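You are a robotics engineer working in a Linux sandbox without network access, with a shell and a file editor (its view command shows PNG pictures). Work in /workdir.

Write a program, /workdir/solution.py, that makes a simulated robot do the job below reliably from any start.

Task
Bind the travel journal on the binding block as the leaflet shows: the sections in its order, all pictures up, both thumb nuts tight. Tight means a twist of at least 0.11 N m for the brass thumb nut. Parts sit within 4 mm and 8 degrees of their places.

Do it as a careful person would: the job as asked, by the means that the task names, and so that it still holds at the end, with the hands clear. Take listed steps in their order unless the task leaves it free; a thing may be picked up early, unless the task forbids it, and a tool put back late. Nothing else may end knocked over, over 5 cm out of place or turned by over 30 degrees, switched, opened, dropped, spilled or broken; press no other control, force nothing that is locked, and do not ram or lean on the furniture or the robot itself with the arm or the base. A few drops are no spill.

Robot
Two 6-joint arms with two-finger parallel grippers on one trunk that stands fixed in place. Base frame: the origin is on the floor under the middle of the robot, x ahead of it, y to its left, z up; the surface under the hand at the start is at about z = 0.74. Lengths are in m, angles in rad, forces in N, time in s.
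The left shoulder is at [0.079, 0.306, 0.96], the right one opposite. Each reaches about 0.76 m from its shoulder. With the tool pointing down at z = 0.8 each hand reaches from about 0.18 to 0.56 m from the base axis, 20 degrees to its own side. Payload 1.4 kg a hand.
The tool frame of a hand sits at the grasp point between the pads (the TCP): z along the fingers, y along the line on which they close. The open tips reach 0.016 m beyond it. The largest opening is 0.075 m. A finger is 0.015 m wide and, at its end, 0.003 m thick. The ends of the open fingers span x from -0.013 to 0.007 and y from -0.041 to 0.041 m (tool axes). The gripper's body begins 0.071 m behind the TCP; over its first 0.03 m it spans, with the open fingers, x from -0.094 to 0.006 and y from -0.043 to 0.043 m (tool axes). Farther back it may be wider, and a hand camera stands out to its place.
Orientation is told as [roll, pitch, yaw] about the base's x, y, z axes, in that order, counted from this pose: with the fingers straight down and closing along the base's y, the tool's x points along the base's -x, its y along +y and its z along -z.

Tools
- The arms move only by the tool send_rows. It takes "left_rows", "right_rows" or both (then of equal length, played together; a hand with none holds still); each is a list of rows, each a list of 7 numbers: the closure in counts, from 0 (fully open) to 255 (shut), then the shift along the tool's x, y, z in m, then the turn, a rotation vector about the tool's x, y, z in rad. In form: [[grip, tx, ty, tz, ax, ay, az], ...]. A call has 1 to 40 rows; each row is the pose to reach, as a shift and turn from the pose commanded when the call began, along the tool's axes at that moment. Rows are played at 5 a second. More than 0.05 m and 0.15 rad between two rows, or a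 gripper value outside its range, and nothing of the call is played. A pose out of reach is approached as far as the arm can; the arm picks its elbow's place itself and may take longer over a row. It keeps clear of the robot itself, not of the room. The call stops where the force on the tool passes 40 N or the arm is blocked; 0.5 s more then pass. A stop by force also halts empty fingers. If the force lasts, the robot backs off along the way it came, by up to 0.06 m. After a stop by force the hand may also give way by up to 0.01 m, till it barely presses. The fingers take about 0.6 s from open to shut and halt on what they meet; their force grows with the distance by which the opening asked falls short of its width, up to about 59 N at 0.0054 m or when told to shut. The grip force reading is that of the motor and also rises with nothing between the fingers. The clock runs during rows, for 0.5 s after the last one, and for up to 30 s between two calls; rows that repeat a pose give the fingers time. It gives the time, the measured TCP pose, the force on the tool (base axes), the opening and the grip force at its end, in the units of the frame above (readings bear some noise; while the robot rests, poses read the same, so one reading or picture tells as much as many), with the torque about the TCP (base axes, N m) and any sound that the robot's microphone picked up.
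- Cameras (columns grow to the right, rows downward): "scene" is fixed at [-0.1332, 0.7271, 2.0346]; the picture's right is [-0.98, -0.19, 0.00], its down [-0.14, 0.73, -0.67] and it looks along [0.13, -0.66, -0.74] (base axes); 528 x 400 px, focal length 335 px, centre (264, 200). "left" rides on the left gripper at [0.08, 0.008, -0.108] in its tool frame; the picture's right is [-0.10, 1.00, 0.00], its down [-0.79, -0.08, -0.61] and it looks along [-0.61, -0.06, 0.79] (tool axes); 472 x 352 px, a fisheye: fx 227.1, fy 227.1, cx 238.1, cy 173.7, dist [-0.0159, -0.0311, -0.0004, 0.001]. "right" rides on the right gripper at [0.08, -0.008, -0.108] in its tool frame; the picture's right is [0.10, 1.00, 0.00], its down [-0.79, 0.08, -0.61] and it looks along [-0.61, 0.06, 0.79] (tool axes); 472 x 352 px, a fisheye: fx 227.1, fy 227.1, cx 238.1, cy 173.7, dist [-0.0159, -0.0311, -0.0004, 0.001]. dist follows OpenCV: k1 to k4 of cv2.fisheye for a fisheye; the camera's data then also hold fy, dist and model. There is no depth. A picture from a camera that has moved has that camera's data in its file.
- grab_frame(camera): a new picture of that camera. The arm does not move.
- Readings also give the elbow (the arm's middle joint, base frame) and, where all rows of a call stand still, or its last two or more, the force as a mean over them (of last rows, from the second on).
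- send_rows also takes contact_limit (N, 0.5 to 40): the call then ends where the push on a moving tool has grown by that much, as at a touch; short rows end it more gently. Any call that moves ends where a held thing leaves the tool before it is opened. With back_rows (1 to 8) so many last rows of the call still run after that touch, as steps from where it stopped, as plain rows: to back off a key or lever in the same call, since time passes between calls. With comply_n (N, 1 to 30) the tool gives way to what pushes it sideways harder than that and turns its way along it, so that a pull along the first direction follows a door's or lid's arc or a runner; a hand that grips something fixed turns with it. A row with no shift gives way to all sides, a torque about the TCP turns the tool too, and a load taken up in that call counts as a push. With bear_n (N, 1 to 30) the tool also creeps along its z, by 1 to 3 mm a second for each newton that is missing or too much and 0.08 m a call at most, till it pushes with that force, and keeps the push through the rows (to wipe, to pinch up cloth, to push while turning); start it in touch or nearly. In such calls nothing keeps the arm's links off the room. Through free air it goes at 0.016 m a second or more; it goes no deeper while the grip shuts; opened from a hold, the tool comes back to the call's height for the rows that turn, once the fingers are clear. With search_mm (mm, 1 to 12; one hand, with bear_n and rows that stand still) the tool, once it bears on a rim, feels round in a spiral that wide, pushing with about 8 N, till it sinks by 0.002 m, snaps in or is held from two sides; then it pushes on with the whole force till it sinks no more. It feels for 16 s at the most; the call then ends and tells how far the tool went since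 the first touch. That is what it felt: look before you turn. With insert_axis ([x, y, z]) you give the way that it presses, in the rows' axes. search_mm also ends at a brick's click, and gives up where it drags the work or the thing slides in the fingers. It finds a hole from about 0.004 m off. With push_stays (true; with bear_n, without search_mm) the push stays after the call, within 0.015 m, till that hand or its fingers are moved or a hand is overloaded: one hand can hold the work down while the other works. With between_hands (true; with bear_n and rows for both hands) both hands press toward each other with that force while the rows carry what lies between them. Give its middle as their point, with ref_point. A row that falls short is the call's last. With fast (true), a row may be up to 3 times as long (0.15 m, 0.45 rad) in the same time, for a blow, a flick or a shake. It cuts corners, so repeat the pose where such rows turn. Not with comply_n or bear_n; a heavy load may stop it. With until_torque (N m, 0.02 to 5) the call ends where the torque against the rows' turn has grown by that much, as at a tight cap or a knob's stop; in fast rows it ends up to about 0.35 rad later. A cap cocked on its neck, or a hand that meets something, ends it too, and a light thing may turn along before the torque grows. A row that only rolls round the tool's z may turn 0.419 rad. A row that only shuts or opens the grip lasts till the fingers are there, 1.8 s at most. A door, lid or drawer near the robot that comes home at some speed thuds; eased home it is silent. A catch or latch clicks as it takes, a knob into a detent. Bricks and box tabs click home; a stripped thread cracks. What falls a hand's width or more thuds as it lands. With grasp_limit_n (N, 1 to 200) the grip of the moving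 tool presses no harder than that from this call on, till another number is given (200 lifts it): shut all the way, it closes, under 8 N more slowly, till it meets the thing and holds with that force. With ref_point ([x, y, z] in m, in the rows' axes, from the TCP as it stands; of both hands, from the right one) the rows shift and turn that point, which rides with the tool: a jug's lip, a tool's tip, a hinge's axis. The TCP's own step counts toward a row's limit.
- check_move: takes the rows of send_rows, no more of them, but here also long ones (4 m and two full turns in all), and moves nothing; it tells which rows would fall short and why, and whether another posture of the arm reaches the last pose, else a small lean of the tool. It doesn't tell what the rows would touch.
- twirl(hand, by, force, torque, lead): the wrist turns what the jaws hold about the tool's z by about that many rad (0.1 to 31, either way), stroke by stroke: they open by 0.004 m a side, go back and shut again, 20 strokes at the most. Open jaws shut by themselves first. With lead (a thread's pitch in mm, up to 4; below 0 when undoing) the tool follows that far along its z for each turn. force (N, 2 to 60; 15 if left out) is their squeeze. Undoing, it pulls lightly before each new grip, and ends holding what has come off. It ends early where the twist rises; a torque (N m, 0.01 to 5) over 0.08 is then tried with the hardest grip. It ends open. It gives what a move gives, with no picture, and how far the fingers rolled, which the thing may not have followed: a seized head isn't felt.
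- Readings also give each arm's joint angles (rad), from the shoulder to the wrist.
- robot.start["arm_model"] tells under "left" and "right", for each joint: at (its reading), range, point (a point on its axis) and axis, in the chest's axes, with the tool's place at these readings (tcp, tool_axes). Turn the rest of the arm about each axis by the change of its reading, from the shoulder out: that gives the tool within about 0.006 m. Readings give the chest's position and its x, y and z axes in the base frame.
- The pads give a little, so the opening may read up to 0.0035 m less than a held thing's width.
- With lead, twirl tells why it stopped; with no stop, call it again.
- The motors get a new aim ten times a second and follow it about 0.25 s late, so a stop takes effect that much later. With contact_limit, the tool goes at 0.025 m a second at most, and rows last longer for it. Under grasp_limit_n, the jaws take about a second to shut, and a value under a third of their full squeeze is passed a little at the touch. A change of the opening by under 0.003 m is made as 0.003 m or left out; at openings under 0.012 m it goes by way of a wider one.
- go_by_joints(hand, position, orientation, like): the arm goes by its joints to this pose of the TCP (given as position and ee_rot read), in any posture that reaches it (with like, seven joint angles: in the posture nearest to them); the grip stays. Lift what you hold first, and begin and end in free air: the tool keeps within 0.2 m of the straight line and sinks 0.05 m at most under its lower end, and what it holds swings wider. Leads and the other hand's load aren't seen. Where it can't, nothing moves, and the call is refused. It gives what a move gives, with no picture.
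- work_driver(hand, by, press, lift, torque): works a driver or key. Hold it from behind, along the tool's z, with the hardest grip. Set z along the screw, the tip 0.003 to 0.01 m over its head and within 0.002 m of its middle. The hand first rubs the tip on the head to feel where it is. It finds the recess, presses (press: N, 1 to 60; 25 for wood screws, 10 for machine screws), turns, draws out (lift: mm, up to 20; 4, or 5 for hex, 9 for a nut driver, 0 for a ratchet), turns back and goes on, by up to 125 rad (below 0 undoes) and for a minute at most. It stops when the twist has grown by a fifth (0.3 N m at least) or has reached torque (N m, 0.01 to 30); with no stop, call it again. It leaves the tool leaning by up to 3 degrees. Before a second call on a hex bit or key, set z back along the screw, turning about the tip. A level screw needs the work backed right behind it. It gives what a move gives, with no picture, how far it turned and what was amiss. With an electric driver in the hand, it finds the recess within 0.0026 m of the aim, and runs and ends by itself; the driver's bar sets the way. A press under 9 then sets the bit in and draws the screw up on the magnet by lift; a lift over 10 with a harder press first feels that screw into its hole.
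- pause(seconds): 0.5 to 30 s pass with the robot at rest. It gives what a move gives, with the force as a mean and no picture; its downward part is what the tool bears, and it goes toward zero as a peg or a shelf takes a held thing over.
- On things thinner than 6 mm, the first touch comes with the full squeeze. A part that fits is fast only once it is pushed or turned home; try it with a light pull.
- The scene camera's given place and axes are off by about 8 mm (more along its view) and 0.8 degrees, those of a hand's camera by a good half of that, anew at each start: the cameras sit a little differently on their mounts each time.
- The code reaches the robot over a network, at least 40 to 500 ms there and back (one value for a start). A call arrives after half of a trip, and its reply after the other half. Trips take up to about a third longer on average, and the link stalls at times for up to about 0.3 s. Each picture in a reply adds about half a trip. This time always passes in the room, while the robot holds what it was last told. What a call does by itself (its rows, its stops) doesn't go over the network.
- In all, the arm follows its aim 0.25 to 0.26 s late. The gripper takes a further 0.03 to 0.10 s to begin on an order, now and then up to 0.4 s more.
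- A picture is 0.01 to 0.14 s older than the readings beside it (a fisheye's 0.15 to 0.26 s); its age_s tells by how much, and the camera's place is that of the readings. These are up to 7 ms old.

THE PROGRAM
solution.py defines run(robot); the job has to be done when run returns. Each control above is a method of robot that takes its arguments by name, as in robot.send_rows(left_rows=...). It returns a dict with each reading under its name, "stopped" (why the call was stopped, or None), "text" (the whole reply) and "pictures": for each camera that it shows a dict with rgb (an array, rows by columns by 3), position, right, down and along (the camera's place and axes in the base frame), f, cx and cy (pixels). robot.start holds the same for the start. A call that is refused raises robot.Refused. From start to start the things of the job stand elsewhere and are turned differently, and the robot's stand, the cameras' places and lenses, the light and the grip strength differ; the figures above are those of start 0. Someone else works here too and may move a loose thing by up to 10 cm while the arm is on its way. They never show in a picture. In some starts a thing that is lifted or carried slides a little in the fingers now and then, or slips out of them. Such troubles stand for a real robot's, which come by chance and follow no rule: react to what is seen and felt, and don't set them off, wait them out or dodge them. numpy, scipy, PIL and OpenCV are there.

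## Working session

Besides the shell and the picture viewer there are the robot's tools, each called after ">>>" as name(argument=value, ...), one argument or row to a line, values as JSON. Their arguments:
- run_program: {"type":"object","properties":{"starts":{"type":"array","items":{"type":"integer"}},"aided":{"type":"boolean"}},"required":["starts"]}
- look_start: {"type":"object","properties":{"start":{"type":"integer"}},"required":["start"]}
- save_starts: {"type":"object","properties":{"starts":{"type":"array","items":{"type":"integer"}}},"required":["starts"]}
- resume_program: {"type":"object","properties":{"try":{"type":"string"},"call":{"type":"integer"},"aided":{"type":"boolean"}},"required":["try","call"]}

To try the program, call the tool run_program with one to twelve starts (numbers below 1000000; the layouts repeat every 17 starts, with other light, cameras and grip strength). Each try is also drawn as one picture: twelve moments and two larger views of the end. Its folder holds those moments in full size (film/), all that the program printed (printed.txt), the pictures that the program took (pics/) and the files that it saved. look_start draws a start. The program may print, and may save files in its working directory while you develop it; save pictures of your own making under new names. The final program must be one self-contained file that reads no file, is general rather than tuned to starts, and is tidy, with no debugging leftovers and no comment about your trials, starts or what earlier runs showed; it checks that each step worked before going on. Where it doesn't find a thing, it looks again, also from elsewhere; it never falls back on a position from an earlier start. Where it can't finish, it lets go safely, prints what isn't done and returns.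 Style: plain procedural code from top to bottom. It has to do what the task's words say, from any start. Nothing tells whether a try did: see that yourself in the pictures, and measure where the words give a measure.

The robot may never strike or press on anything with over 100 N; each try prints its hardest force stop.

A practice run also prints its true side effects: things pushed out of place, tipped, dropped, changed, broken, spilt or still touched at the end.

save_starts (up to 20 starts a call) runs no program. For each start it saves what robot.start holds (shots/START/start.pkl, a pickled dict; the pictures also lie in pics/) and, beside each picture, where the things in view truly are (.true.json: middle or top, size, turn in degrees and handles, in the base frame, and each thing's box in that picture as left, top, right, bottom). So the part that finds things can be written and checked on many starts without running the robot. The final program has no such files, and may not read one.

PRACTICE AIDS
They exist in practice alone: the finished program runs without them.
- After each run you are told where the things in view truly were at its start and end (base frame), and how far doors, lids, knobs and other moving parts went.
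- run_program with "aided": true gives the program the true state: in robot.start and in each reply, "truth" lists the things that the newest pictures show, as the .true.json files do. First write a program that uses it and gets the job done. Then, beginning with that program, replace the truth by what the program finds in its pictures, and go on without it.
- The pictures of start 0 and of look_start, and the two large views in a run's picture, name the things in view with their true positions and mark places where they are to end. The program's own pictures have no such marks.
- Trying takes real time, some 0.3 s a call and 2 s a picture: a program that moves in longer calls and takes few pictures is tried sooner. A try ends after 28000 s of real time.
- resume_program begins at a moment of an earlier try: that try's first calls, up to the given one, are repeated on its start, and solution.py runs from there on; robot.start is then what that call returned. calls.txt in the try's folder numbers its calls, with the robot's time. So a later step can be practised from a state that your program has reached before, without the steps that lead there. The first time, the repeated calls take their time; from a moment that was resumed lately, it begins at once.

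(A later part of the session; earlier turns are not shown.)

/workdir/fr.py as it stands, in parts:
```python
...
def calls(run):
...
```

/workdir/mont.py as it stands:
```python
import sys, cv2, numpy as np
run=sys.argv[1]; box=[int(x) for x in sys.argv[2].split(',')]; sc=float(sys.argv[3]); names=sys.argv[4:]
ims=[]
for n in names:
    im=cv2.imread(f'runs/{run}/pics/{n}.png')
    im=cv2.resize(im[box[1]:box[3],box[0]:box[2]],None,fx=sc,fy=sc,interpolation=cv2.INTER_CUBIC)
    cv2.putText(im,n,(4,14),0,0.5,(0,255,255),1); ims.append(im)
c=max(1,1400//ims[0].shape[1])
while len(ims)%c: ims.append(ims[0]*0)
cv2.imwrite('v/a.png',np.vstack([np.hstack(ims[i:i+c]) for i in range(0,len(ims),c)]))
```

>>> run_program(
  starts=[134,138,139,140,141,142,143,144,145,146,147],
)

```text
start 134: the program ran to its end; ended at 2235 s after 821 calls; force stops 0; side effects: none; picture: runs/051_start134/film.png
truly, at the start (base frame, m): binding block middle [0.518, 0.042, 0.755], turned -99.0 degrees; brass post bar middle [0.594, -0.406, 0.77], turned -69.0 degrees; black back cover middle [0.363, 0.032, 0.756], turned -103.0 degrees; purple journal section middle [0.459, -0.2, 0.756], turned -84.0 degrees; yellow journal section middle [0.364, 0.246, 0.756], turned -84.0 degrees; teal journal section middle [0.627, 0.272, 0.756], turned -84.0 degrees; red journal section middle [0.547, -0.191, 0.756], turned -84.0 degrees; green journal section middle [0.452, 0.255, 0.756], turned -84.0 degrees; pink journal section middle [0.634, -0.182, 0.756], turned -84.0 degrees; blue journal section middle [0.539, 0.263, 0.756], turned -84.0 degrees; orange journal section middle [0.372, -0.209, 0.756], turned -84.0 degrees; brown front cover middle [0.655, 0.013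, 0.756], turned -94.0 degrees; leather washer middle [0.485, -0.338, 0.758], turned 90.0 degrees; leather washer middle [0.535, -0.338, 0.758], turned 90.0 degrees; brass thumb nut middle [0.34, -0.087, 0.746], turned 32.0 degrees; brass thumb nut middle [0.427, -0.395, 0.746], turned 144.0 degrees
truly, at the end (base frame, m): binding block middle [0.518, 0.043, 0.755], turned -99.0 degrees; black back cover middle [0.517, 0.043, 0.772], turned -99.0 degrees; purple journal section middle [0.517, 0.043, 0.775], turned -99.0 degrees; yellow journal section middle [0.517, 0.043, 0.779], turned -99.0 degrees; teal journal section middle [0.517, 0.043, 0.783], turned -99.0 degrees; red journal section middle [0.517, 0.043, 0.787], turned -100.0 degrees; green journal section middle [0.517, 0.043, 0.791], turned -99.0 degrees; pink journal section middle [0.517, 0.043, 0.795], turned -100.0 degrees; blue journal section middle [0.517, 0.044, 0.799], turned -100.0 degrees; orange journal section middle [0.517, 0.043, 0.803], turned -99.0 degrees; brown front cover middle [0.516, 0.043, 0.807], turned -100.0 degrees; leather washer middle [0.512, 0.118, 0.811], turned -34.0 degrees; leather washer middle [0.547, 0.112, 0.811], turned -4.0 degrees; brass thumb nut middle [0.547, 0.112, 0.82], turned 58.0 degrees; brass thumb nut middle [0.512, 0.118, 0.82], turned -33.0 degrees; red paint tube middle [0.425, -0.499, 0.75], turned -82.0 degrees
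truly, parts that move: white card box left front ear turns from 90 (shut) to 0 (open) degrees: -0 at the start, -0 to -0 on the way, -0 at the end
The journal is bound. The nuts took 0.25 and 0.33 N m, as read.

start 138: the program ran to its end; ended at 1663 s after 659 calls; force stops 0; side effects: none; picture: runs/051_start138/film.png
truly, at the start (base frame, m): binding block middle [0.507, 0.015, 0.755], turned -97.0 degrees; brass post bar middle [0.347, -0.328, 0.77], turned -156.0 degrees; black back cover middle [0.361, 0.006, 0.756], turned -77.0 degrees; purple journal section middle [0.461, -0.195, 0.756], turned -90.0 degrees; yellow journal section middle [0.394, 0.313, 0.756], turned -107.0 degrees; teal journal section middle [0.646, 0.234, 0.756], turned -107.0 degrees; red journal section middle [0.549, -0.195, 0.756], turned -90.0 degrees; green journal section middle [0.478, 0.286, 0.756], turned -107.0 degrees; pink journal section middle [0.637, -0.195, 0.756], turned -90.0 degrees; blue journal section middle [0.562, 0.26, 0.756], turned -107.0 degrees; orange journal section middle [0.373, -0.195, 0.756], turned -90.0 degrees; brown front cover middle [0.634, 0.033, 0.756], turned -78.0 degrees; leather washer middle [0.518, -0.328, 0.758], turned 91.0 degrees; leather washer middle [0.568, -0.328, 0.758], turned 91.0 degrees; brass thumb nut middle [0.402, -0.423, 0.746], turned 36.0 degrees; drying rest middle [0.361, 0.006, 0.747], turned -77.0 degrees
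truly, at the end (base frame, m): binding block middle [0.507, 0.015, 0.755], turned -97.0 degrees; brass post bar middle [0.515, 0.087, 0.796], turned 83.0 degrees; black back cover middle [0.504, 0.015, 0.772], turned -98.0 degrees; purple journal section middle [0.504, 0.015, 0.775], turned -98.0 degrees; yellow journal section middle [0.506, 0.015, 0.779], turned -97.0 degrees; teal journal section middle [0.507, 0.015, 0.783], turned -97.0 degrees; red journal section middle [0.508, 0.014, 0.787], turned -96.0 degrees; green journal section middle [0.506, 0.015, 0.791], turned -97.0 degrees; pink journal section middle [0.506, 0.014, 0.795], turned -97.0 degrees; blue journal section middle [0.509, 0.014, 0.799], turned -95.0 degrees; orange journal section middle [0.506, 0.015, 0.803], turned -96.0 degrees; brown front cover middle [0.506, 0.014, 0.807], turned -97.0 degrees; leather washer middle [0.533, 0.085, 0.811], turned 163.0 degrees; leather washer middle [0.497, 0.09, 0.811], turned -163.0 degrees; brass thumb nut middle [0.468, 0.067, 0.766], turned 171.0 degrees; brass thumb nut middle [0.533, 0.085, 0.826], turned 90.0 degrees
truly, parts that move: white card box left front ear turns from 90 (shut) to 0 (open) degrees: -0 at the start, -0 to -0 on the way, -0 at the end; white card box left side turns from 90 (shut) to 0 (open) degrees: 0 at the start, 0 to 0 on the way, 0 at the end; white card box inner wall turns from 90 (shut) to 0 (open) degrees: 0 at the start, 0 to 0 on the way, 0 at the end; white card box left back ear turns from 90 (shut) to 0 (open) degrees: 0 at the start, 0 to 0 on the way, 0 at the end; white card box left lid wing turns from 90 (shut) to 0 (open) degrees: 0 at the start, 0 to 0 on the way, 0 at the end
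Stopped, as there is no way to take the second nut. Not done: the second nut on; the stack evened up; the first nut tight; the second nut tight; the first nut tight; the second nut tight; the stack straight on the block.

start 139: the program ran to its end; ended at 1804 s after 744 calls; force stops 0; side effects: none; picture: runs/051_start139/film.png
truly, at the start (base frame, m): binding block middle [0.46, 0.064, 0.755], turned -99.0 degrees; brass post bar middle [0.309, -0.304, 0.77], turned -116.0 degrees; black back cover middle [0.305, 0.105, 0.756], turned -93.0 degrees; purple journal section middle [0.384, -0.153, 0.756], turned -89.0 degrees; yellow journal section middle [0.334, 0.378, 0.756], turned -102.0 degrees; teal journal section middle [0.592, 0.324, 0.756], turned -102.0 degrees; red journal section middle [0.472, -0.151, 0.756], turned -89.0 degrees; green journal section middle [0.42, 0.36, 0.756], turned -102.0 degrees; pink journal section middle [0.56, -0.149, 0.756], turned -89.0 degrees; blue journal section middle [0.506, 0.342, 0.756], turned -102.0 degrees; orange journal section middle [0.296, -0.154, 0.756], turned -89.0 degrees; brown front cover middle [0.602, 0.058, 0.756], turned -104.0 degrees; leather washer middle [0.474, -0.288, 0.758], turned 90.0 degrees; leather washer middle [0.524, -0.288, 0.758], turned 90.0 degrees; brass thumb nut middle [0.589, -0.264, 0.754], turned 152.0 degrees; brass thumb nut middle [0.572, -0.385, 0.746], turned 157.0 degrees
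truly, at the end (base frame, m): binding block middle [0.46, 0.064, 0.755], turned -99.0 degrees; black back cover middle [0.459, 0.065, 0.772], turned -99.0 degrees; purple journal section middle [0.459, 0.064, 0.775], turned -99.0 degrees; yellow journal section middle [0.459, 0.065, 0.779], turned -99.0 degrees; teal journal section middle [0.459, 0.065, 0.783], turned -99.0 degrees; red journal section middle [0.459, 0.065, 0.787], turned -99.0 degrees; green journal section middle [0.459, 0.065, 0.791], turned -99.0 degrees; pink journal section middle [0.459, 0.064, 0.795], turned -99.0 degrees; blue journal section middle [0.459, 0.065, 0.799], turned -99.0 degrees; orange journal section middle [0.459, 0.064, 0.803], turned -99.0 degrees; brown front cover middle [0.459, 0.065, 0.807], turned -99.0 degrees; leather washer middle [0.488, 0.135, 0.811], turned 55.0 degrees; leather washer middle [0.452, 0.139, 0.811], turned 160.0 degrees; brass thumb nut middle [0.453, 0.139, 0.82], turned 39.0 degrees; brass thumb nut middle [0.488, 0.134, 0.82], turned 33.0 degrees; red paint tube middle [0.375, -0.449, 0.75], turned -82.0 degrees
truly, parts that move: white card box left front ear turns from 90 (shut) to 0 (open) degrees: -0 at the start, -0 to -0 on the way, -0 at the end; white card box left side turns from 90 (shut) to 0 (open) degrees: 0 at the start, 0 to 0 on the way, 0 at the end; white card box left back ear turns from 90 (shut) to 0 (open) degrees: 0 at the start, 0 to 0 on the way, 0 at the end; white card box left lid wing turns from 90 (shut) to 0 (open) degrees: 0 at the start, 0 to 0 on the way, 0 at the end; white card box inner wall turns from 90 (shut) to 0 (open) degrees: 0 at the start, 0 to 0 on the way, 0 at the end
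The journal is bound. The nuts took 0.25 and 0.25 N m, as read.

start 140: the program ran to its end; ended at 1843 s after 752 calls; force stops 0; side effects: none; picture: runs/051_start140/film.png
truly, at the start (base frame, m): binding block middle [0.451, 0.174, 0.755], turned -86.0 degrees; black back cover middle [0.318, 0.199, 0.756], turned -102.0 degrees; purple journal section middle [0.407, -0.038, 0.756], turned -88.0 degrees; yellow journal section middle [0.353, 0.433, 0.756], turned -102.0 degrees; teal journal section middle [0.611, 0.378, 0.756], turned -102.0 degrees; red journal section middle [0.495, -0.035, 0.756], turned -88.0 degrees; green journal section middle [0.439, 0.415, 0.756], turned -102.0 degrees; pink journal section middle [0.582, -0.031, 0.756], turned -88.0 degrees; blue journal section middle [0.525, 0.397, 0.756], turned -102.0 degrees; orange journal section middle [0.319, -0.041, 0.756], turned -88.0 degrees; brown front cover middle [0.617, 0.183, 0.756], turned -77.0 degrees; brass thumb nut middle [0.284, -0.19, 0.746], turned 90.0 degrees; brass thumb nut middle [0.257, 0.005, 0.746], turned 159.0 degrees; white card box left front ear middle [0.364, -0.481, 0.741], turned to -0.0 degrees (shut 90.0, open 0.0); red paint tube middle [0.375, -0.349, 0.75], turned -82.0 degrees; drying rest middle [0.318, 0.199, 0.747], turned -102.0 degrees
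truly, at the end (base frame, m): binding block middle [0.451, 0.173, 0.755], turned -86.0 degrees; black back cover middle [0.45, 0.174, 0.772], turned -86.0 degrees; purple journal section middle [0.45, 0.173, 0.775], turned -86.0 degrees; yellow journal section middle [0.45, 0.173, 0.779], turned -86.0 degrees; teal journal section middle [0.45, 0.174, 0.783], turned -86.0 degrees; red journal section middle [0.45, 0.174, 0.787], turned -86.0 degrees; pink journal section middle [0.45, 0.174, 0.795], turned -86.0 degrees; orange journal section middle [0.449, 0.174, 0.803], turned -86.0 degrees; brown front cover middle [0.45, 0.174, 0.807], turned -87.0 degrees; leather washer middle [0.464, 0.247, 0.811], turned -3.0 degrees; leather washer middle [0.427, 0.245, 0.811], turned 172.0 degrees; brass thumb nut middle [0.428, 0.245, 0.82], turned -127.0 degrees; brass thumb nut middle [0.464, 0.248, 0.82], turned 35.0 degrees; white card box left front ear middle [0.364, -0.481, 0.741], turned to -0.0 degrees (shut 90.0, open 0.0); red paint tube middle [0.375, -0.349, 0.75], turned -82.0 degrees; white card box inner wall middle [0.315, -0.6, 0.741], turned to 0.0 degrees (shut 90.0, open 0.0)
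truly, parts that move: white card box left front ear turns from 90 (shut) to 0 (open) degrees: -0 at the start, -0 to -0 on the way, -0 at the end; white card box left side turns from 90 (shut) to 0 (open) degrees: 0 at the start, 0 to 0 on the way, 0 at the end; white card box left back ear turns from 90 (shut) to 0 (open) degrees: 0 at the start, 0 to 0 on the way, 0 at the end; white card box left lid wing turns from 90 (shut) to 0 (open) degrees: 0 at the start, 0 to 0 on the way, 0 at the end; white card box inner wall turns from 90 (shut) to 0 (open) degrees: 0 at the start, 0 to 0 on the way, 0 at the end; white card box front wall turns from 90 (shut) to 0 (open) degrees: -0 at the start, -0 to -0 on the way, -0 at the end
The journal is bound. The nuts took 0.28 and 0.35 N m, as read.

start 141: the program ran to its end; ended at 1670 s after 712 calls; force stops 0; side effects: none; picture: runs/051_start141/film.png
truly, at the start (base frame, m): binding block middle [0.366, 0.013, 0.755], turned -89.0 degrees; brass post bar middle [0.519, -0.366, 0.77], turned -75.0 degrees; black back cover middle [0.25, 0.062, 0.756], turned -103.0 degrees; purple journal section middle [0.297, -0.195, 0.756], turned -92.0 degrees; yellow journal section middle [0.214, 0.269, 0.756], turned -88.0 degrees; teal journal section middle [0.478, 0.278, 0.756], turned -88.0 degrees; red journal section middle [0.384, -0.199, 0.756], turned -92.0 degrees; green journal section middle [0.302, 0.272, 0.756], turned -88.0 degrees; pink journal section middle [0.472, -0.202, 0.756], turned -92.0 degrees; blue journal section middle [0.39, 0.275, 0.756], turned -88.0 degrees; orange journal section middle [0.209, -0.192, 0.756], turned -92.0 degrees; brown front cover middle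 [0.5, -0.011, 0.756], turned -100.0 degrees; leather washer middle [0.287, -0.354, 0.758], turned 94.0 degrees; leather washer middle [0.337, -0.35, 0.758], turned 94.0 degrees; brass thumb nut middle [0.233, -0.068, 0.746], turned -12.0 degrees; brass thumb nut middle [0.471, -0.46, 0.746], turned 52.0 degrees
truly, at the end (base frame, m): binding block middle [0.366, 0.013, 0.755], turned -89.0 degrees; black back cover middle [0.364, 0.013, 0.772], turned -90.0 degrees; purple journal section middle [0.364, 0.013, 0.775], turned -90.0 degrees; yellow journal section middle [0.364, 0.012, 0.779], turned -91.0 degrees; teal journal section middle [0.364, 0.012, 0.783], turned -90.0 degrees; red journal section middle [0.364, 0.013, 0.787], turned -90.0 degrees; green journal section middle [0.364, 0.013, 0.791], turned -90.0 degrees; pink journal section middle [0.364, 0.012, 0.795], turned -90.0 degrees; blue journal section middle [0.364, 0.013, 0.799], turned -90.0 degrees; orange journal section middle [0.364, 0.013, 0.803], turned -90.0 degrees; brown front cover middle [0.363, 0.013, 0.807], turned -90.0 degrees; leather washer middle [0.346, 0.086, 0.811], turned 65.0 degrees; leather washer middle [0.382, 0.086, 0.811], turned -30.0 degrees; brass thumb nut middle [0.382, 0.086, 0.82], turned -53.0 degrees; brass thumb nut middle [0.346, 0.086, 0.82], turned 76.0 degrees; red paint tube middle [0.275, -0.499, 0.75], turned -82.0 degrees
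The journal is bound. The nuts took 0.31 and 0.27 N m, as read.

start 142: the program ran to its end; ended at 1474 s after 640 calls; force stops 0; side effects: none; picture: runs/051_start142/film.png
truly, at the start (base frame, m): binding block middle [0.408, 0.07, 0.755], turned -91.0 degrees; brass post bar middle [0.561, -0.361, 0.77], turned 125.0 degrees; black back cover middle [0.257, 0.059, 0.756], turned -86.0 degrees; purple journal section middle [0.386, -0.149, 0.756], turned -89.0 degrees; yellow journal section middle [0.278, 0.28, 0.756], turned -90.0 degrees; teal journal section middle [0.542, 0.282, 0.756], turned -90.0 degrees; red journal section middle [0.474, -0.148, 0.756], turned -89.0 degrees; green journal section middle [0.366, 0.28, 0.756], turned -90.0 degrees; pink journal section middle [0.562, -0.146, 0.756], turned -89.0 degrees; blue journal section middle [0.454, 0.281, 0.756], turned -90.0 degrees; orange journal section middle [0.298, -0.151, 0.756], turned -89.0 degrees; brown front cover middle [0.566, 0.052, 0.756], turned -73.0 degrees; leather washer middle [0.385, -0.288, 0.758], turned 90.0 degrees; leather washer middle [0.435, -0.288, 0.758], turned 90.0 degrees; brass thumb nut middle [0.26, -0.353, 0.746], turned 176.0 degrees; brass thumb nut middle [0.323, -0.002, 0.746], turned 9.0 degrees
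truly, at the end (base frame, m): binding block middle [0.408, 0.07, 0.755], turned -91.0 degrees; black back cover middle [0.407, 0.071, 0.772], turned -91.0 degrees; purple journal section middle [0.408, 0.071, 0.775], turned -91.0 degrees; yellow journal section middle [0.408, 0.071, 0.779], turned -92.0 degrees; teal journal section middle [0.408, 0.071, 0.783], turned -92.0 degrees; red journal section middle [0.408, 0.071, 0.787], turned -92.0 degrees; green journal section middle [0.408, 0.071, 0.791], turned -92.0 degrees; pink journal section middle [0.407, 0.071, 0.795], turned -92.0 degrees; blue journal section middle [0.407, 0.071, 0.799], turned -92.0 degrees; orange journal section middle [0.407, 0.071, 0.803], turned -92.0 degrees; brown front cover middle [0.407, 0.071, 0.807], turned -92.0 degrees; leather washer middle [0.427, 0.143, 0.811], turned 103.0 degrees; leather washer middle [0.392, 0.144, 0.811], turned 117.0 degrees; brass thumb nut middle [0.391, 0.144, 0.82], turned 77.0 degrees; brass thumb nut middle [0.427, 0.143, 0.82], turned -47.0 degrees; red paint tube middle [0.325, -0.448, 0.75], turned -82.0 degrees
truly, parts that move: white card box left back ear turns from 90 (shut) to 0 (open) degrees: 0 at the start, 0 to 0 on the way, 0 at the end; white card box left front ear turns from 90 (shut) to 0 (open) degrees: -0 at the start, -0 to -0 on the way, -0 at the end
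The journal is bound. The nuts took 0.31 and 0.27 N m, as read.

start 143: the program ran to its end; ended at 1998 s after 854 calls; force stops 0; side effects: none; picture: runs/051_start143/film.png
truly, at the start (base frame, m): binding block middle [0.512, 0.017, 0.755], turned -96.0 degrees; brass post bar middle [0.618, -0.409, 0.77], turned 21.0 degrees; black back cover middle [0.387, 0.039, 0.756], turned -91.0 degrees; purple journal section middle [0.441, -0.193, 0.756], turned -94.0 degrees; yellow journal section middle [0.369, 0.236, 0.756], turned -83.0 degrees; teal journal section middle [0.631, 0.269, 0.756], turned -83.0 degrees; red journal section middle [0.529, -0.199, 0.756], turned -94.0 degrees; green journal section middle [0.456, 0.247, 0.756], turned -83.0 degrees; pink journal section middle [0.616, -0.206, 0.756], turned -94.0 degrees; blue journal section middle [0.543, 0.258, 0.756], turned -83.0 degrees; orange journal section middle [0.353, -0.186, 0.756], turned -94.0 degrees; brown front cover middle [0.664, -0.009, 0.756], turned -100.0 degrees; leather washer middle [0.485, -0.338, 0.758], turned 90.0 degrees; leather washer middle [0.535, -0.338, 0.758], turned 90.0 degrees; brass thumb nut middle [0.48, -0.412, 0.746], turned -169.0 degrees; brass thumb nut middle [0.325, -0.305, 0.746], turned -111.0 degrees
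truly, at the end (base frame, m): binding block middle [0.512, 0.017, 0.755], turned -96.0 degrees; black back cover middle [0.511, 0.018, 0.772], turned -97.0 degrees; purple journal section middle [0.511, 0.018, 0.775], turned -97.0 degrees; yellow journal section middle [0.511, 0.017, 0.779], turned -97.0 degrees; teal journal section middle [0.511, 0.018, 0.783], turned -97.0 degrees; red journal section middle [0.511, 0.017, 0.787], turned -97.0 degrees; green journal section middle [0.511, 0.018, 0.791], turned -97.0 degrees; pink journal section middle [0.511, 0.017, 0.795], turned -97.0 degrees; blue journal section middle [0.511, 0.018, 0.799], turned -97.0 degrees; orange journal section middle [0.511, 0.018, 0.803], turned -97.0 degrees; brown front cover middle [0.511, 0.018, 0.807], turned -97.0 degrees; leather washer middle [0.503, 0.093, 0.811], turned 163.0 degrees; leather washer middle [0.537, 0.088, 0.811], turned 132.0 degrees; brass thumb nut middle [0.502, 0.092, 0.82], turned 80.0 degrees; brass thumb nut middle [0.538, 0.088, 0.82], turned 4.0 degrees; red paint tube middle [0.425, -0.499, 0.75], turned -82.0 degrees
truly, parts that move: white card box left front ear turns from 90 (shut) to 0 (open) degrees: -0 at the start, -0 to -0 on the way, -0 at the end
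The journal is bound. The nuts took 0.28 and 0.31 N m, as read.

start 144: the program ran to its end; ended at 2088 s after 834 calls; force stops 0; side effects: none; picture: runs/051_start144/film.png
truly, at the start (base frame, m): binding block middle [0.498, 0.091, 0.755], turned -84.0 degrees; brass post bar middle [0.492, -0.361, 0.77], turned 105.0 degrees; black back cover middle [0.369, 0.078, 0.756], turned -81.0 degrees; purple journal section middle [0.462, -0.132, 0.756], turned -95.0 degrees; yellow journal section middle [0.385, 0.349, 0.756], turned -99.0 degrees; teal journal section middle [0.646, 0.307, 0.756], turned -99.0 degrees; red journal section middle [0.549, -0.14, 0.756], turned -95.0 degrees; green journal section middle [0.472, 0.335, 0.756], turned -99.0 degrees; pink journal section middle [0.637, -0.148, 0.756], turned -95.0 degrees; blue journal section middle [0.559, 0.321, 0.756], turned -99.0 degrees; orange journal section middle [0.374, -0.124, 0.756], turned -95.0 degrees; brown front cover middle [0.615, 0.057, 0.756], turned -84.0 degrees; leather washer middle [0.486, -0.282, 0.758], turned 90.0 degrees; leather washer middle [0.536, -0.282, 0.758], turned 90.0 degrees; fittings board middle [0.496, -0.282, 0.749], turned -90.0 degrees; drying rest middle [0.506, -0.136, 0.747], turned -95.0 degrees
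truly, at the end (base frame, m): binding block middle [0.499, 0.091, 0.755], turned -85.0 degrees; black back cover middle [0.498, 0.091, 0.772], turned -85.0 degrees; purple journal section middle [0.498, 0.091, 0.775], turned -85.0 degrees; yellow journal section middle [0.498, 0.09, 0.779], turned -86.0 degrees; teal journal section middle [0.498, 0.091, 0.783], turned -85.0 degrees; red journal section middle [0.498, 0.091, 0.787], turned -85.0 degrees; green journal section middle [0.498, 0.091, 0.791], turned -85.0 degrees; pink journal section middle [0.498, 0.091, 0.795], turned -85.0 degrees; blue journal section middle [0.498, 0.091, 0.799], turned -85.0 degrees; orange journal section middle [0.497, 0.092, 0.803], turned -86.0 degrees; brown front cover middle [0.497, 0.092, 0.807], turned -85.0 degrees; leather washer middle [0.51, 0.166, 0.811], turned 156.0 degrees; leather washer middle [0.473, 0.162, 0.811], turned -9.0 degrees; brass thumb nut middle [0.51, 0.165, 0.82], turned -39.0 degrees; brass thumb nut middle [0.474, 0.162, 0.82], turned -111.0 degrees; red paint tube middle [0.425, -0.449, 0.75], turned -82.0 degrees
truly, parts that move: white card box left front ear turns from 90 (shut) to 0 (open) degrees: -0 at the start, -0 to -0 on the way, -0 at the end; white card box inner wall turns from 90 (shut) to 0 (open) degrees: 0 at the start, 0 to 0 on the way, 0 at the end
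The journal is bound. The nuts took 0.28 and 0.27 N m, as read.

start 145: the program ran to its end; ended at 1761 s after 685 calls; force stops 0; side effects: none; picture: runs/051_start145/film.png
truly, at the start (base frame, m): binding block middle [0.486, 0.167, 0.755], turned -89.0 degrees; brass post bar middle [0.557, -0.255, 0.77], turned -159.0 degrees; black back cover middle [0.367, 0.168, 0.756], turned -96.0 degrees; purple journal section middle [0.417, -0.039, 0.756], turned -93.0 degrees; yellow journal section middle [0.337, 0.397, 0.756], turned -94.0 degrees; teal journal section middle [0.6, 0.38, 0.756], turned -94.0 degrees; red journal section middle [0.505, -0.044, 0.756], turned -93.0 degrees; green journal section middle [0.425, 0.391, 0.756], turned -94.0 degrees; pink journal section middle [0.593, -0.049, 0.756], turned -93.0 degrees; blue journal section middle [0.512, 0.386, 0.756], turned -94.0 degrees; orange journal section middle [0.33, -0.034, 0.756], turned -93.0 degrees; brown front cover middle [0.604, 0.167, 0.756], turned -87.0 degrees; leather washer middle [0.435, -0.188, 0.758], turned 90.0 degrees; leather washer middle [0.485, -0.188, 0.758], turned 90.0 degrees; brass thumb nut middle [0.274, -0.147, 0.746], turned -106.0 degrees; brass thumb nut middle [0.338, -0.2, 0.754], turned 6.0 degrees
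truly, at the end (base frame, m): binding block middle [0.485, 0.167, 0.755], turned -89.0 degrees; black back cover middle [0.485, 0.167, 0.772], turned -90.0 degrees; purple journal section middle [0.485, 0.167, 0.775], turned -90.0 degrees; yellow journal section middle [0.485, 0.167, 0.779], turned -90.0 degrees; teal journal section middle [0.485, 0.167, 0.783], turned -90.0 degrees; red journal section middle [0.485, 0.167, 0.787], turned -90.0 degrees; green journal section middle [0.484, 0.166, 0.791], turned -90.0 degrees; pink journal section middle [0.485, 0.167, 0.795], turned -90.0 degrees; blue journal section middle [0.484, 0.166, 0.799], turned -90.0 degrees; orange journal section middle [0.485, 0.167, 0.803], turned -90.0 degrees; brown front cover middle [0.484, 0.167, 0.807], turned -90.0 degrees; leather washer middle [0.467, 0.24, 0.811], turned -48.0 degrees; leather washer middle [0.503, 0.24, 0.811], turned 156.0 degrees; brass thumb nut middle [0.467, 0.24, 0.82], turned -76.0 degrees; brass thumb nut middle [0.503, 0.24, 0.82], turned 53.0 degrees; white card box left front ear middle [0.364, -0.481, 0.741], turned to -0.0 degrees (shut 90.0, open 0.0)
truly, parts that move: white card box left front ear turns from 90 (shut) to 0 (open) degrees: -0 at the start, -0 to -0 on the way, -0 at the end; white card box left back ear turns from 90 (shut) to 0 (open) degrees: 0 at the start, 0 to 0 on the way, 0 at the end; white card box left lid wing turns from 90 (shut) to 0 (open) degrees: 0 at the start, 0 to 0 on the way, 0 at the end; white card box back wall turns from 90 (shut) to 0 (open) degrees: -0 at the start, -0 to -0 on the way, -0 at the end; white card box inner wall turns from 90 (shut) to 0 (open) degrees: 0 at the start, 0 to 0 on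 the way, 0 at the end; white card box left side turns from 90 (shut) to 0 (open) degrees: 0 at the start, 0 to 0 on the way, 0 at the end; white card box front wall turns from 90 (shut) to 0 (open) degrees: -0 at the start, -0 to -0 on the way, -0 at the end
The journal is bound. The nuts took 0.30 and 0.25 N m, as read.

start 146: the program ran to its end; ended at 2168 s after 801 calls; force stops 0; side effects: none; picture: runs/051_start146/film.png
truly, at the start (base frame, m): binding block middle [0.504, 0.095, 0.755], turned -101.0 degrees; brass post bar middle [0.674, -0.277, 0.77], turned -81.0 degrees; black back cover middle [0.37, 0.039, 0.756], turned -81.0 degrees; purple journal section middle [0.451, -0.156, 0.756], turned -87.0 degrees; yellow journal section middle [0.376, 0.315, 0.756], turned -83.0 degrees; teal journal section middle [0.638, 0.349, 0.756], turned -83.0 degrees; red journal section middle [0.539, -0.151, 0.756], turned -87.0 degrees; green journal section middle [0.464, 0.326, 0.756], turned -83.0 degrees; pink journal section middle [0.627, -0.146, 0.756], turned -87.0 degrees; blue journal section middle [0.551, 0.338, 0.756], turned -83.0 degrees; orange journal section middle [0.363, -0.161, 0.756], turned -87.0 degrees; brown front cover middle [0.659, 0.122, 0.756], turned -79.0 degrees; leather washer middle [0.485, -0.288, 0.758], turned 90.0 degrees; leather washer middle [0.535, -0.288, 0.758], turned 90.0 degrees; brass thumb nut middle [0.67, -0.346, 0.746], turned -25.0 degrees; drying rest middle [0.37, 0.039, 0.747], turned -81.0 degrees
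truly, at the end (base frame, m): binding block middle [0.504, 0.095, 0.755], turned -101.0 degrees; black back cover middle [0.504, 0.095, 0.772], turned -101.0 degrees; purple journal section middle [0.504, 0.095, 0.775], turned -102.0 degrees; yellow journal section middle [0.504, 0.096, 0.779], turned -101.0 degrees; teal journal section middle [0.504, 0.096, 0.783], turned -102.0 degrees; red journal section middle [0.504, 0.096, 0.787], turned -102.0 degrees; green journal section middle [0.504, 0.096, 0.791], turned -102.0 degrees; pink journal section middle [0.504, 0.096, 0.795], turned -102.0 degrees; blue journal section middle [0.504, 0.095, 0.799], turned -101.0 degrees; orange journal section middle [0.503, 0.096, 0.803], turned -102.0 degrees; brown front cover middle [0.503, 0.096, 0.807], turned -102.0 degrees; leather washer middle [0.537, 0.163, 0.811], turned 156.0 degrees; leather washer middle [0.502, 0.17, 0.811], turned -34.0 degrees; brass thumb nut middle [0.501, 0.171, 0.82], turned 178.0 degrees; brass thumb nut middle [0.536, 0.163, 0.82], turned 104.0 degrees; red paint tube middle [0.425, -0.449, 0.75], turned -82.0 degrees
truly, parts that move: white card box left front ear turns from 90 (shut) to 0 (open) degrees: -0 at the start, -0 to -0 on the way, -0 at the end; white card box inner wall turns from 90 (shut) to 0 (open) degrees: 0 at the start, 0 to 0 on the way, 0 at the end
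The journal is bound. The nuts took 0.28 and 0.34 N m, as read.

start 147: the program ran to its end; ended at 2029 s after 789 calls; force stops 0; side effects: none; picture: runs/051_start147/film.png
truly, at the start (base frame, m): binding block middle [0.355, 0.092, 0.755], turned 98.0 degrees; brass post bar middle [0.554, -0.325, 0.778], turned 134.0 degrees; black back cover middle [0.221, 0.074, 0.756], turned -101.0 degrees; purple journal section middle [0.311, -0.137, 0.756], turned -95.0 degrees; yellow journal section middle [0.224, 0.306, 0.756], turned -82.0 degrees; teal journal section middle [0.485, 0.345, 0.756], turned -82.0 degrees; red journal section middle [0.398, -0.145, 0.756], turned -95.0 degrees; green journal section middle [0.311, 0.319, 0.756], turned -82.0 degrees; pink journal section middle [0.486, -0.153, 0.756], turned -95.0 degrees; blue journal section middle [0.398, 0.332, 0.756], turned -82.0 degrees; orange journal section middle [0.223, -0.13, 0.756], turned -95.0 degrees; brown front cover middle [0.482, 0.086, 0.756], turned -78.0 degrees; leather washer middle [0.425, -0.316, 0.758], turned 97.0 degrees; leather washer middle [0.475, -0.31, 0.758], turned 97.0 degrees; brass thumb nut middle [0.285, -0.249, 0.746], turned -85.0 degrees; red paint tube middle [0.275, -0.449, 0.75], turned -82.0 degrees
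truly, at the end (base frame, m): binding block middle [0.356, 0.092, 0.755], turned 98.0 degrees; orange journal section middle [0.356, 0.092, 0.803], turned 97.0 degrees; brown front cover middle [0.357, 0.092, 0.807], turned 97.0 degrees; leather washer middle [0.348, 0.017, 0.811], turned 123.0 degrees; leather washer middle [0.383, 0.022, 0.811], turned 128.0 degrees; brass thumb nut middle [0.348, 0.018, 0.82], turned 170.0 degrees; brass thumb nut middle [0.383, 0.022, 0.82], turned -177.0 degrees; red paint tube middle [0.275, -0.449, 0.75], turned -82.0 degrees; yellow paint tube middle [0.35, -0.449, 0.75], turned -96.0 degrees; white card box left front ear middle [0.264, -0.581, 0.741], turned to -0.0 degrees (shut 90.0, open 0.0); drying rest middle [0.354, 0.326, 0.747], turned -82.0 degrees; white card box left side middle [0.358, -0.581, 0.741], turned to 0.0 degrees (shut 90.0, open 0.0); blue paint tube middle [0.425, -0.449, 0.75], turned -86.0 degrees; fittings board middle [0.434, -0.315, 0.749], turned -83.0 degrees; white card box wall top middle [0.241, -0.7, 0.741], turned to -0.0 degrees (shut 90.0, open 0.0); white card box left back ear middle [0.449, -0.581, 0.741], turned to 0.0 degrees (shut 90.0, open 0.0)
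truly, parts that move: white card box left front ear turns from 90 (shut) to 0 (open) degrees: -0 at the start, -0 to -0 on the way, -0 at the end; white card box left side turns from 90 (shut) to 0 (open) degrees: 0 at the start, 0 to 0 on the way, 0 at the end; white card box wall top turns from 90 (shut) to 0 (open) degrees: -0 at the start, -0 to -0 on the way, -0 at the end; white card box left back ear turns from 90 (shut) to 0 (open) degrees: 0 at the start, 0 to 0 on the way, 0 at the end
The journal is bound. The nuts took 0.25 and 0.31 N m, as read.
```

```bash
cd /workdir && md5sum solution.py runs/051_start147/solution.py && ls runs/051_start138/pics | grep png | sed 's/.png//' | tail -70 | tr '\n' ' '; echo; python mont.py 051_start138 100,30,380,262 1.0 $(ls runs/051_start138/pics | grep png | sed 's/.png//' | tail -60 | head -30) && cp v/a.png v/b.png; python mont.py 051_start138 100,30,380,262 1.0 $(ls runs/051_start138/pics | grep png | sed 's/.png//' | tail -30) && cp v/a.png v/c.png; python mont.py 051_start147 40,0,440,300 1.7 $(ls runs/051_start147/pics | grep png | sed 's/.png//' | tail -4)
```

```text
55a60d4b44fb1a4ece2f4f604a0dad23  solution.py
55a60d4b44fb1a4ece2f4f604a0dad23  runs/051_start147/solution.py
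445_left 453_left 455_left 462_left 465_right 467_right 470_right 475_right 478_right 485_left 493_left 495_left 501_left 504_right 508_right 510_right 515_right 517_right 525_left 533_left 536_left 538_left 548_left 559_left 569_left 577_left 584_left 587_right 589_right 592_right 599_right 602_right 610_left 613_right 617_left 619_left 626_left 629_left 631_left 637_left 640_left 642_left 646_left 648_left 651_left 653_left 655_left 657_left 659_left 661_left 663_left 665_left 669_left 671_left 673_left 676_left 680_left 683_left 685_left 687_left 691_left 693_left 695_left 697_left 699_left 703_left 705_left 707_left 710_left 712_left 
```

View /workdir/v/b.png

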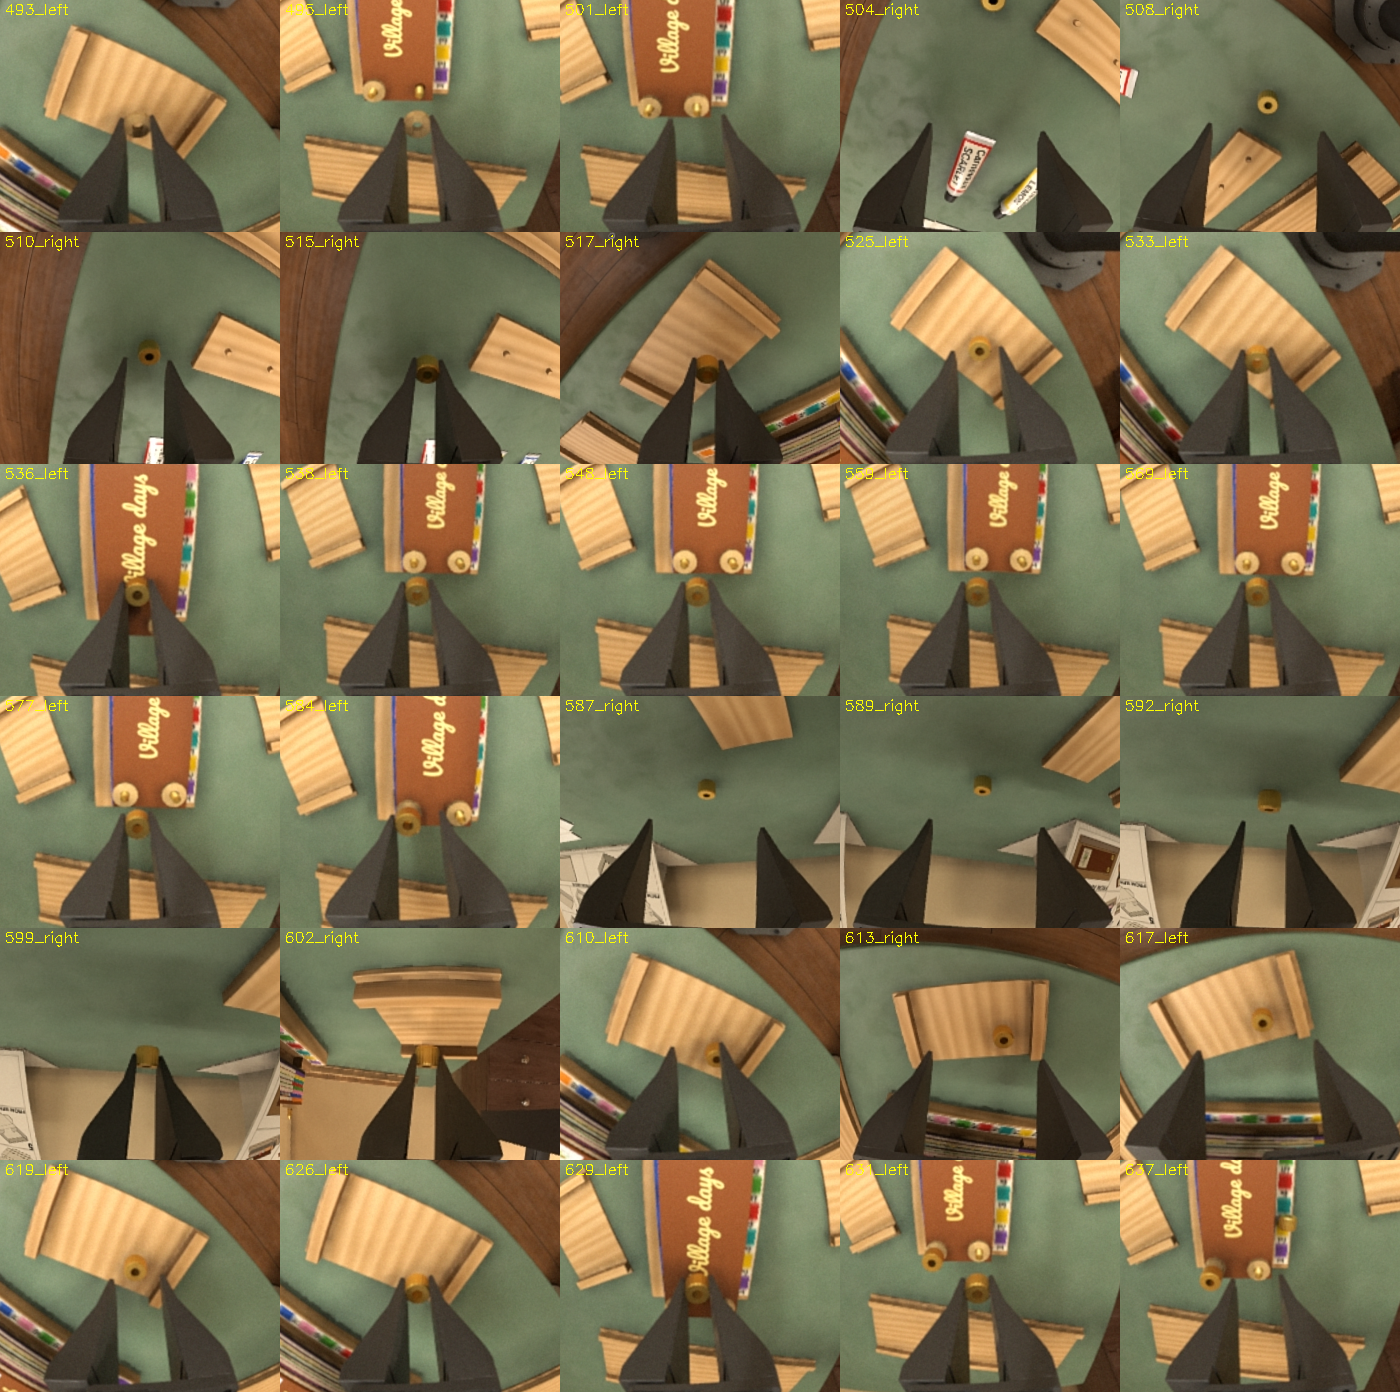

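View /workdir/v/c.png

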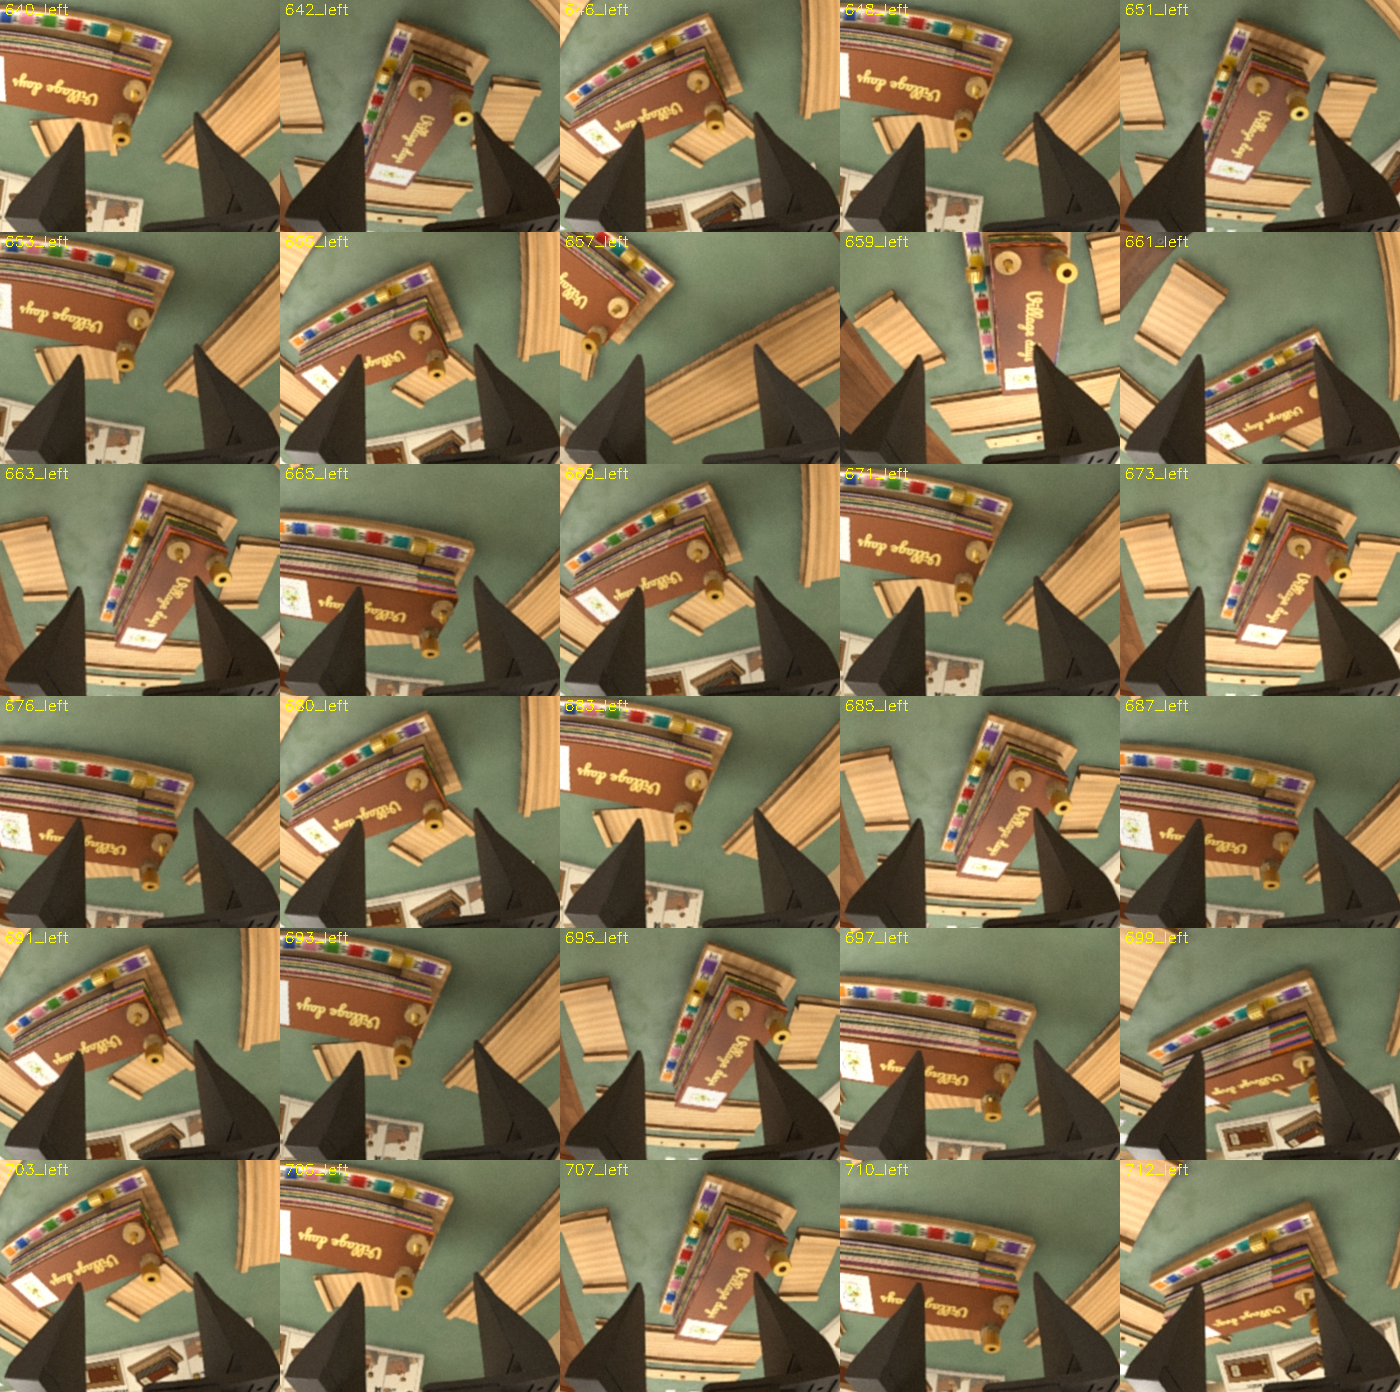

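View /workdir/v/a.png

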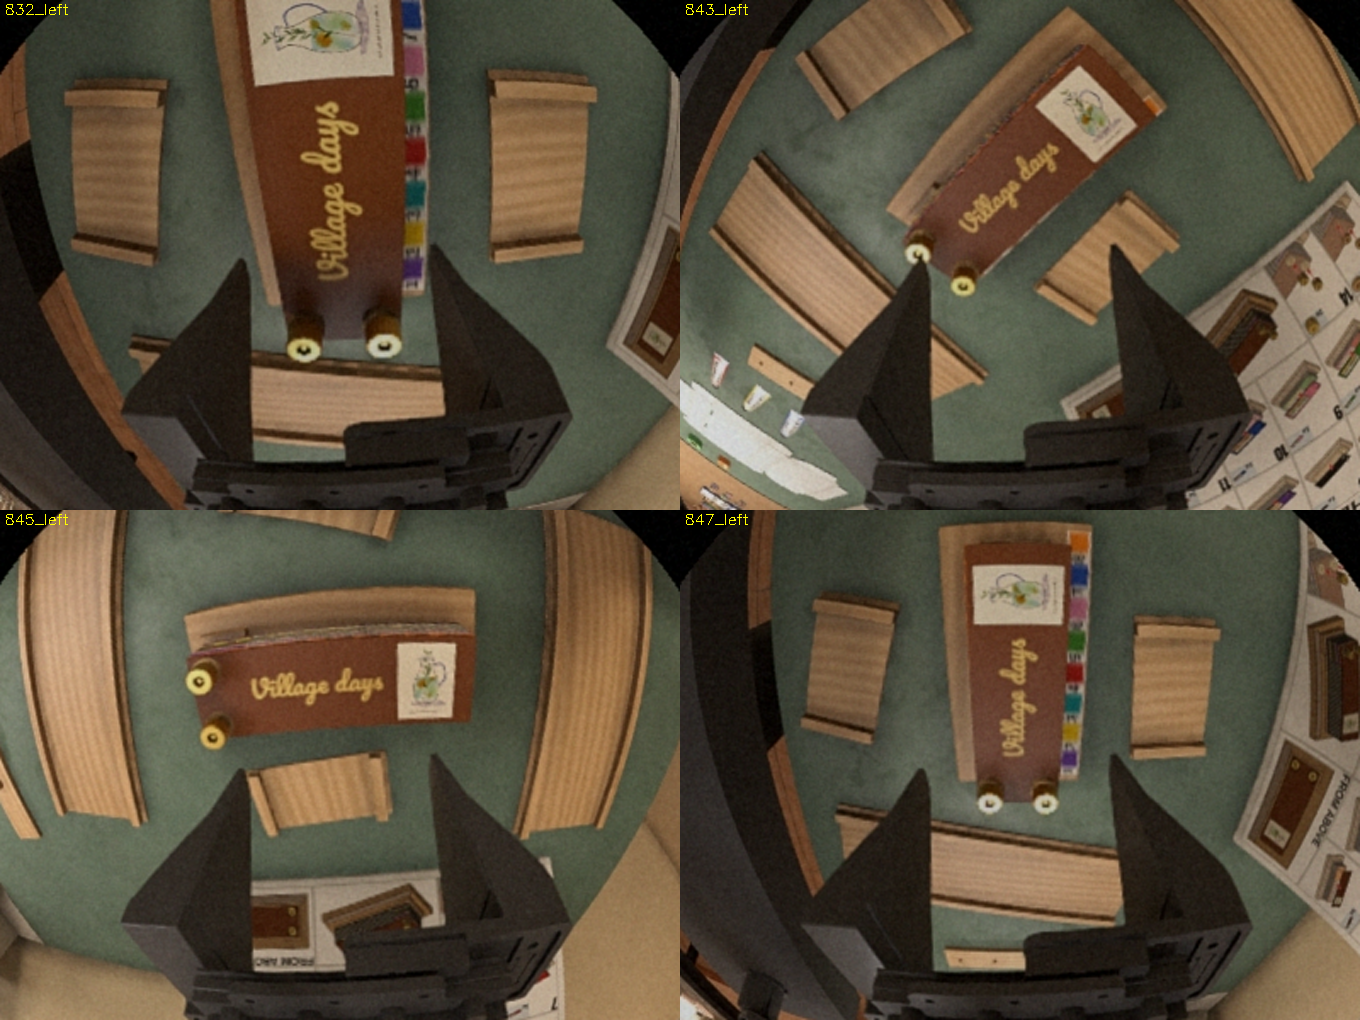

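```bash
cd /workdir && grep -c "robot.pause" solution.py; cat > t98.py <<'E'
import glob,os,cv2,numpy as np
rows=[]
for d in sorted(glob.glob('runs/051_*')):
    L=[l.split() for l in open(d+'/calls.txt')]
    P=[i for i,l in enumerate(L) if l[3]=='pause']
    ev=[i for k,i in enumerate(P) if k==0 or i-P[k-1]>1][:-1]
    pics=sorted((f for f in glob.glob(d+'/pics/*.png') if not os.path.basename(f).startswith('000')),key=lambda f:int(os.path.basename(f).split('_')[0]))
    G=[i for i,l in enumerate(L) if l[3]=='grab_frame']
    print(d,len(pics),len(G),[(L[i][0],L[i][1]) for i in ev])
    if d.endswith('138') or len(pics)!=len(G): continue
    for i in ev:
        k=sum(g<i for g in G); ims=[]
        for f in pics[k-4:k+2]:
            im=cv2.resize(cv2.imread(f)[10:290,80:400],(232,203)); cv2.putText(im,d[-3:]+' '+os.path.basename(f)[:-4],(3,13),0,0.45,(0,255,255),1); ims.append(im)
        rows.append(np.hstack(ims))
if rows: cv2.imwrite('v/b.png',np.vstack(rows[:8]))
if rows[8:]: cv2.imwrite('v/c.png',np.vstack(rows[8:]))
print(len(rows))
E
python t98.py; ls runs/051_start147/pics | grep png | sed 's/.png//' | awk -F_ '$1>100 && $1<480' | tr '\n' ' '; python mont.py 051_start147 60,0,410,300 0.4 $(ls runs/051_start147/pics | grep png | sed 's/.png//' | awk -F_ '$1>100 && $1<480')
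```

```text
1
runs/051_start134 179 179 [('467', '1237.5')]
runs/051_start138 178 178 [('588', '1480.7'), ('610', '1537.3'), ('621', '1564.3'), ('631', '1590.7'), ('643', '1621.8')]
runs/051_start139 172 172 [('456', '1079.0')]
runs/051_start140 177 177 []
runs/051_start141 162 162 [('389', '894.4'), ('396', '908.8')]
runs/051_start142 153 153 []
runs/051_start143 182 182 []
runs/051_start144 185 185 []
runs/051_start145 165 165 []
runs/051_start146 185 185 []
runs/051_start147 178 178 [('87', '235.1'), ('342', '867.1')]
6
101_left 104_left 118_left 120_left 125_left 129_left 135_left 138_left 141_left 143_left 148_left 152_right 158_right 162_right 167_right 173_right 175_right 178_right 180_right 185_right 194_left 202_left 210_left 217_left 220_left 226_left 229_left 233_left 235_left 239_left 242_left 250_left 253_left 257_left 259_left 264_left 268_right 272_right 276_right 281_right 286_right 289_right 297_right 299_right 303_right 308_left 313_left 316_left 320_left 322_left 327_left 331_right 338_right 342_right 351_right 353_right 357_right 361_left 368_left 371_left 375_left 377_left 381_left 397_right 399_right 407_right 410_right 416_right 421_right 424_right 428_right 430_right 434_right 438_left 443_left 447_left 451_left 453_left 457_left 461_right 463_right 465_right 470_right 472_right 479_right 
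```

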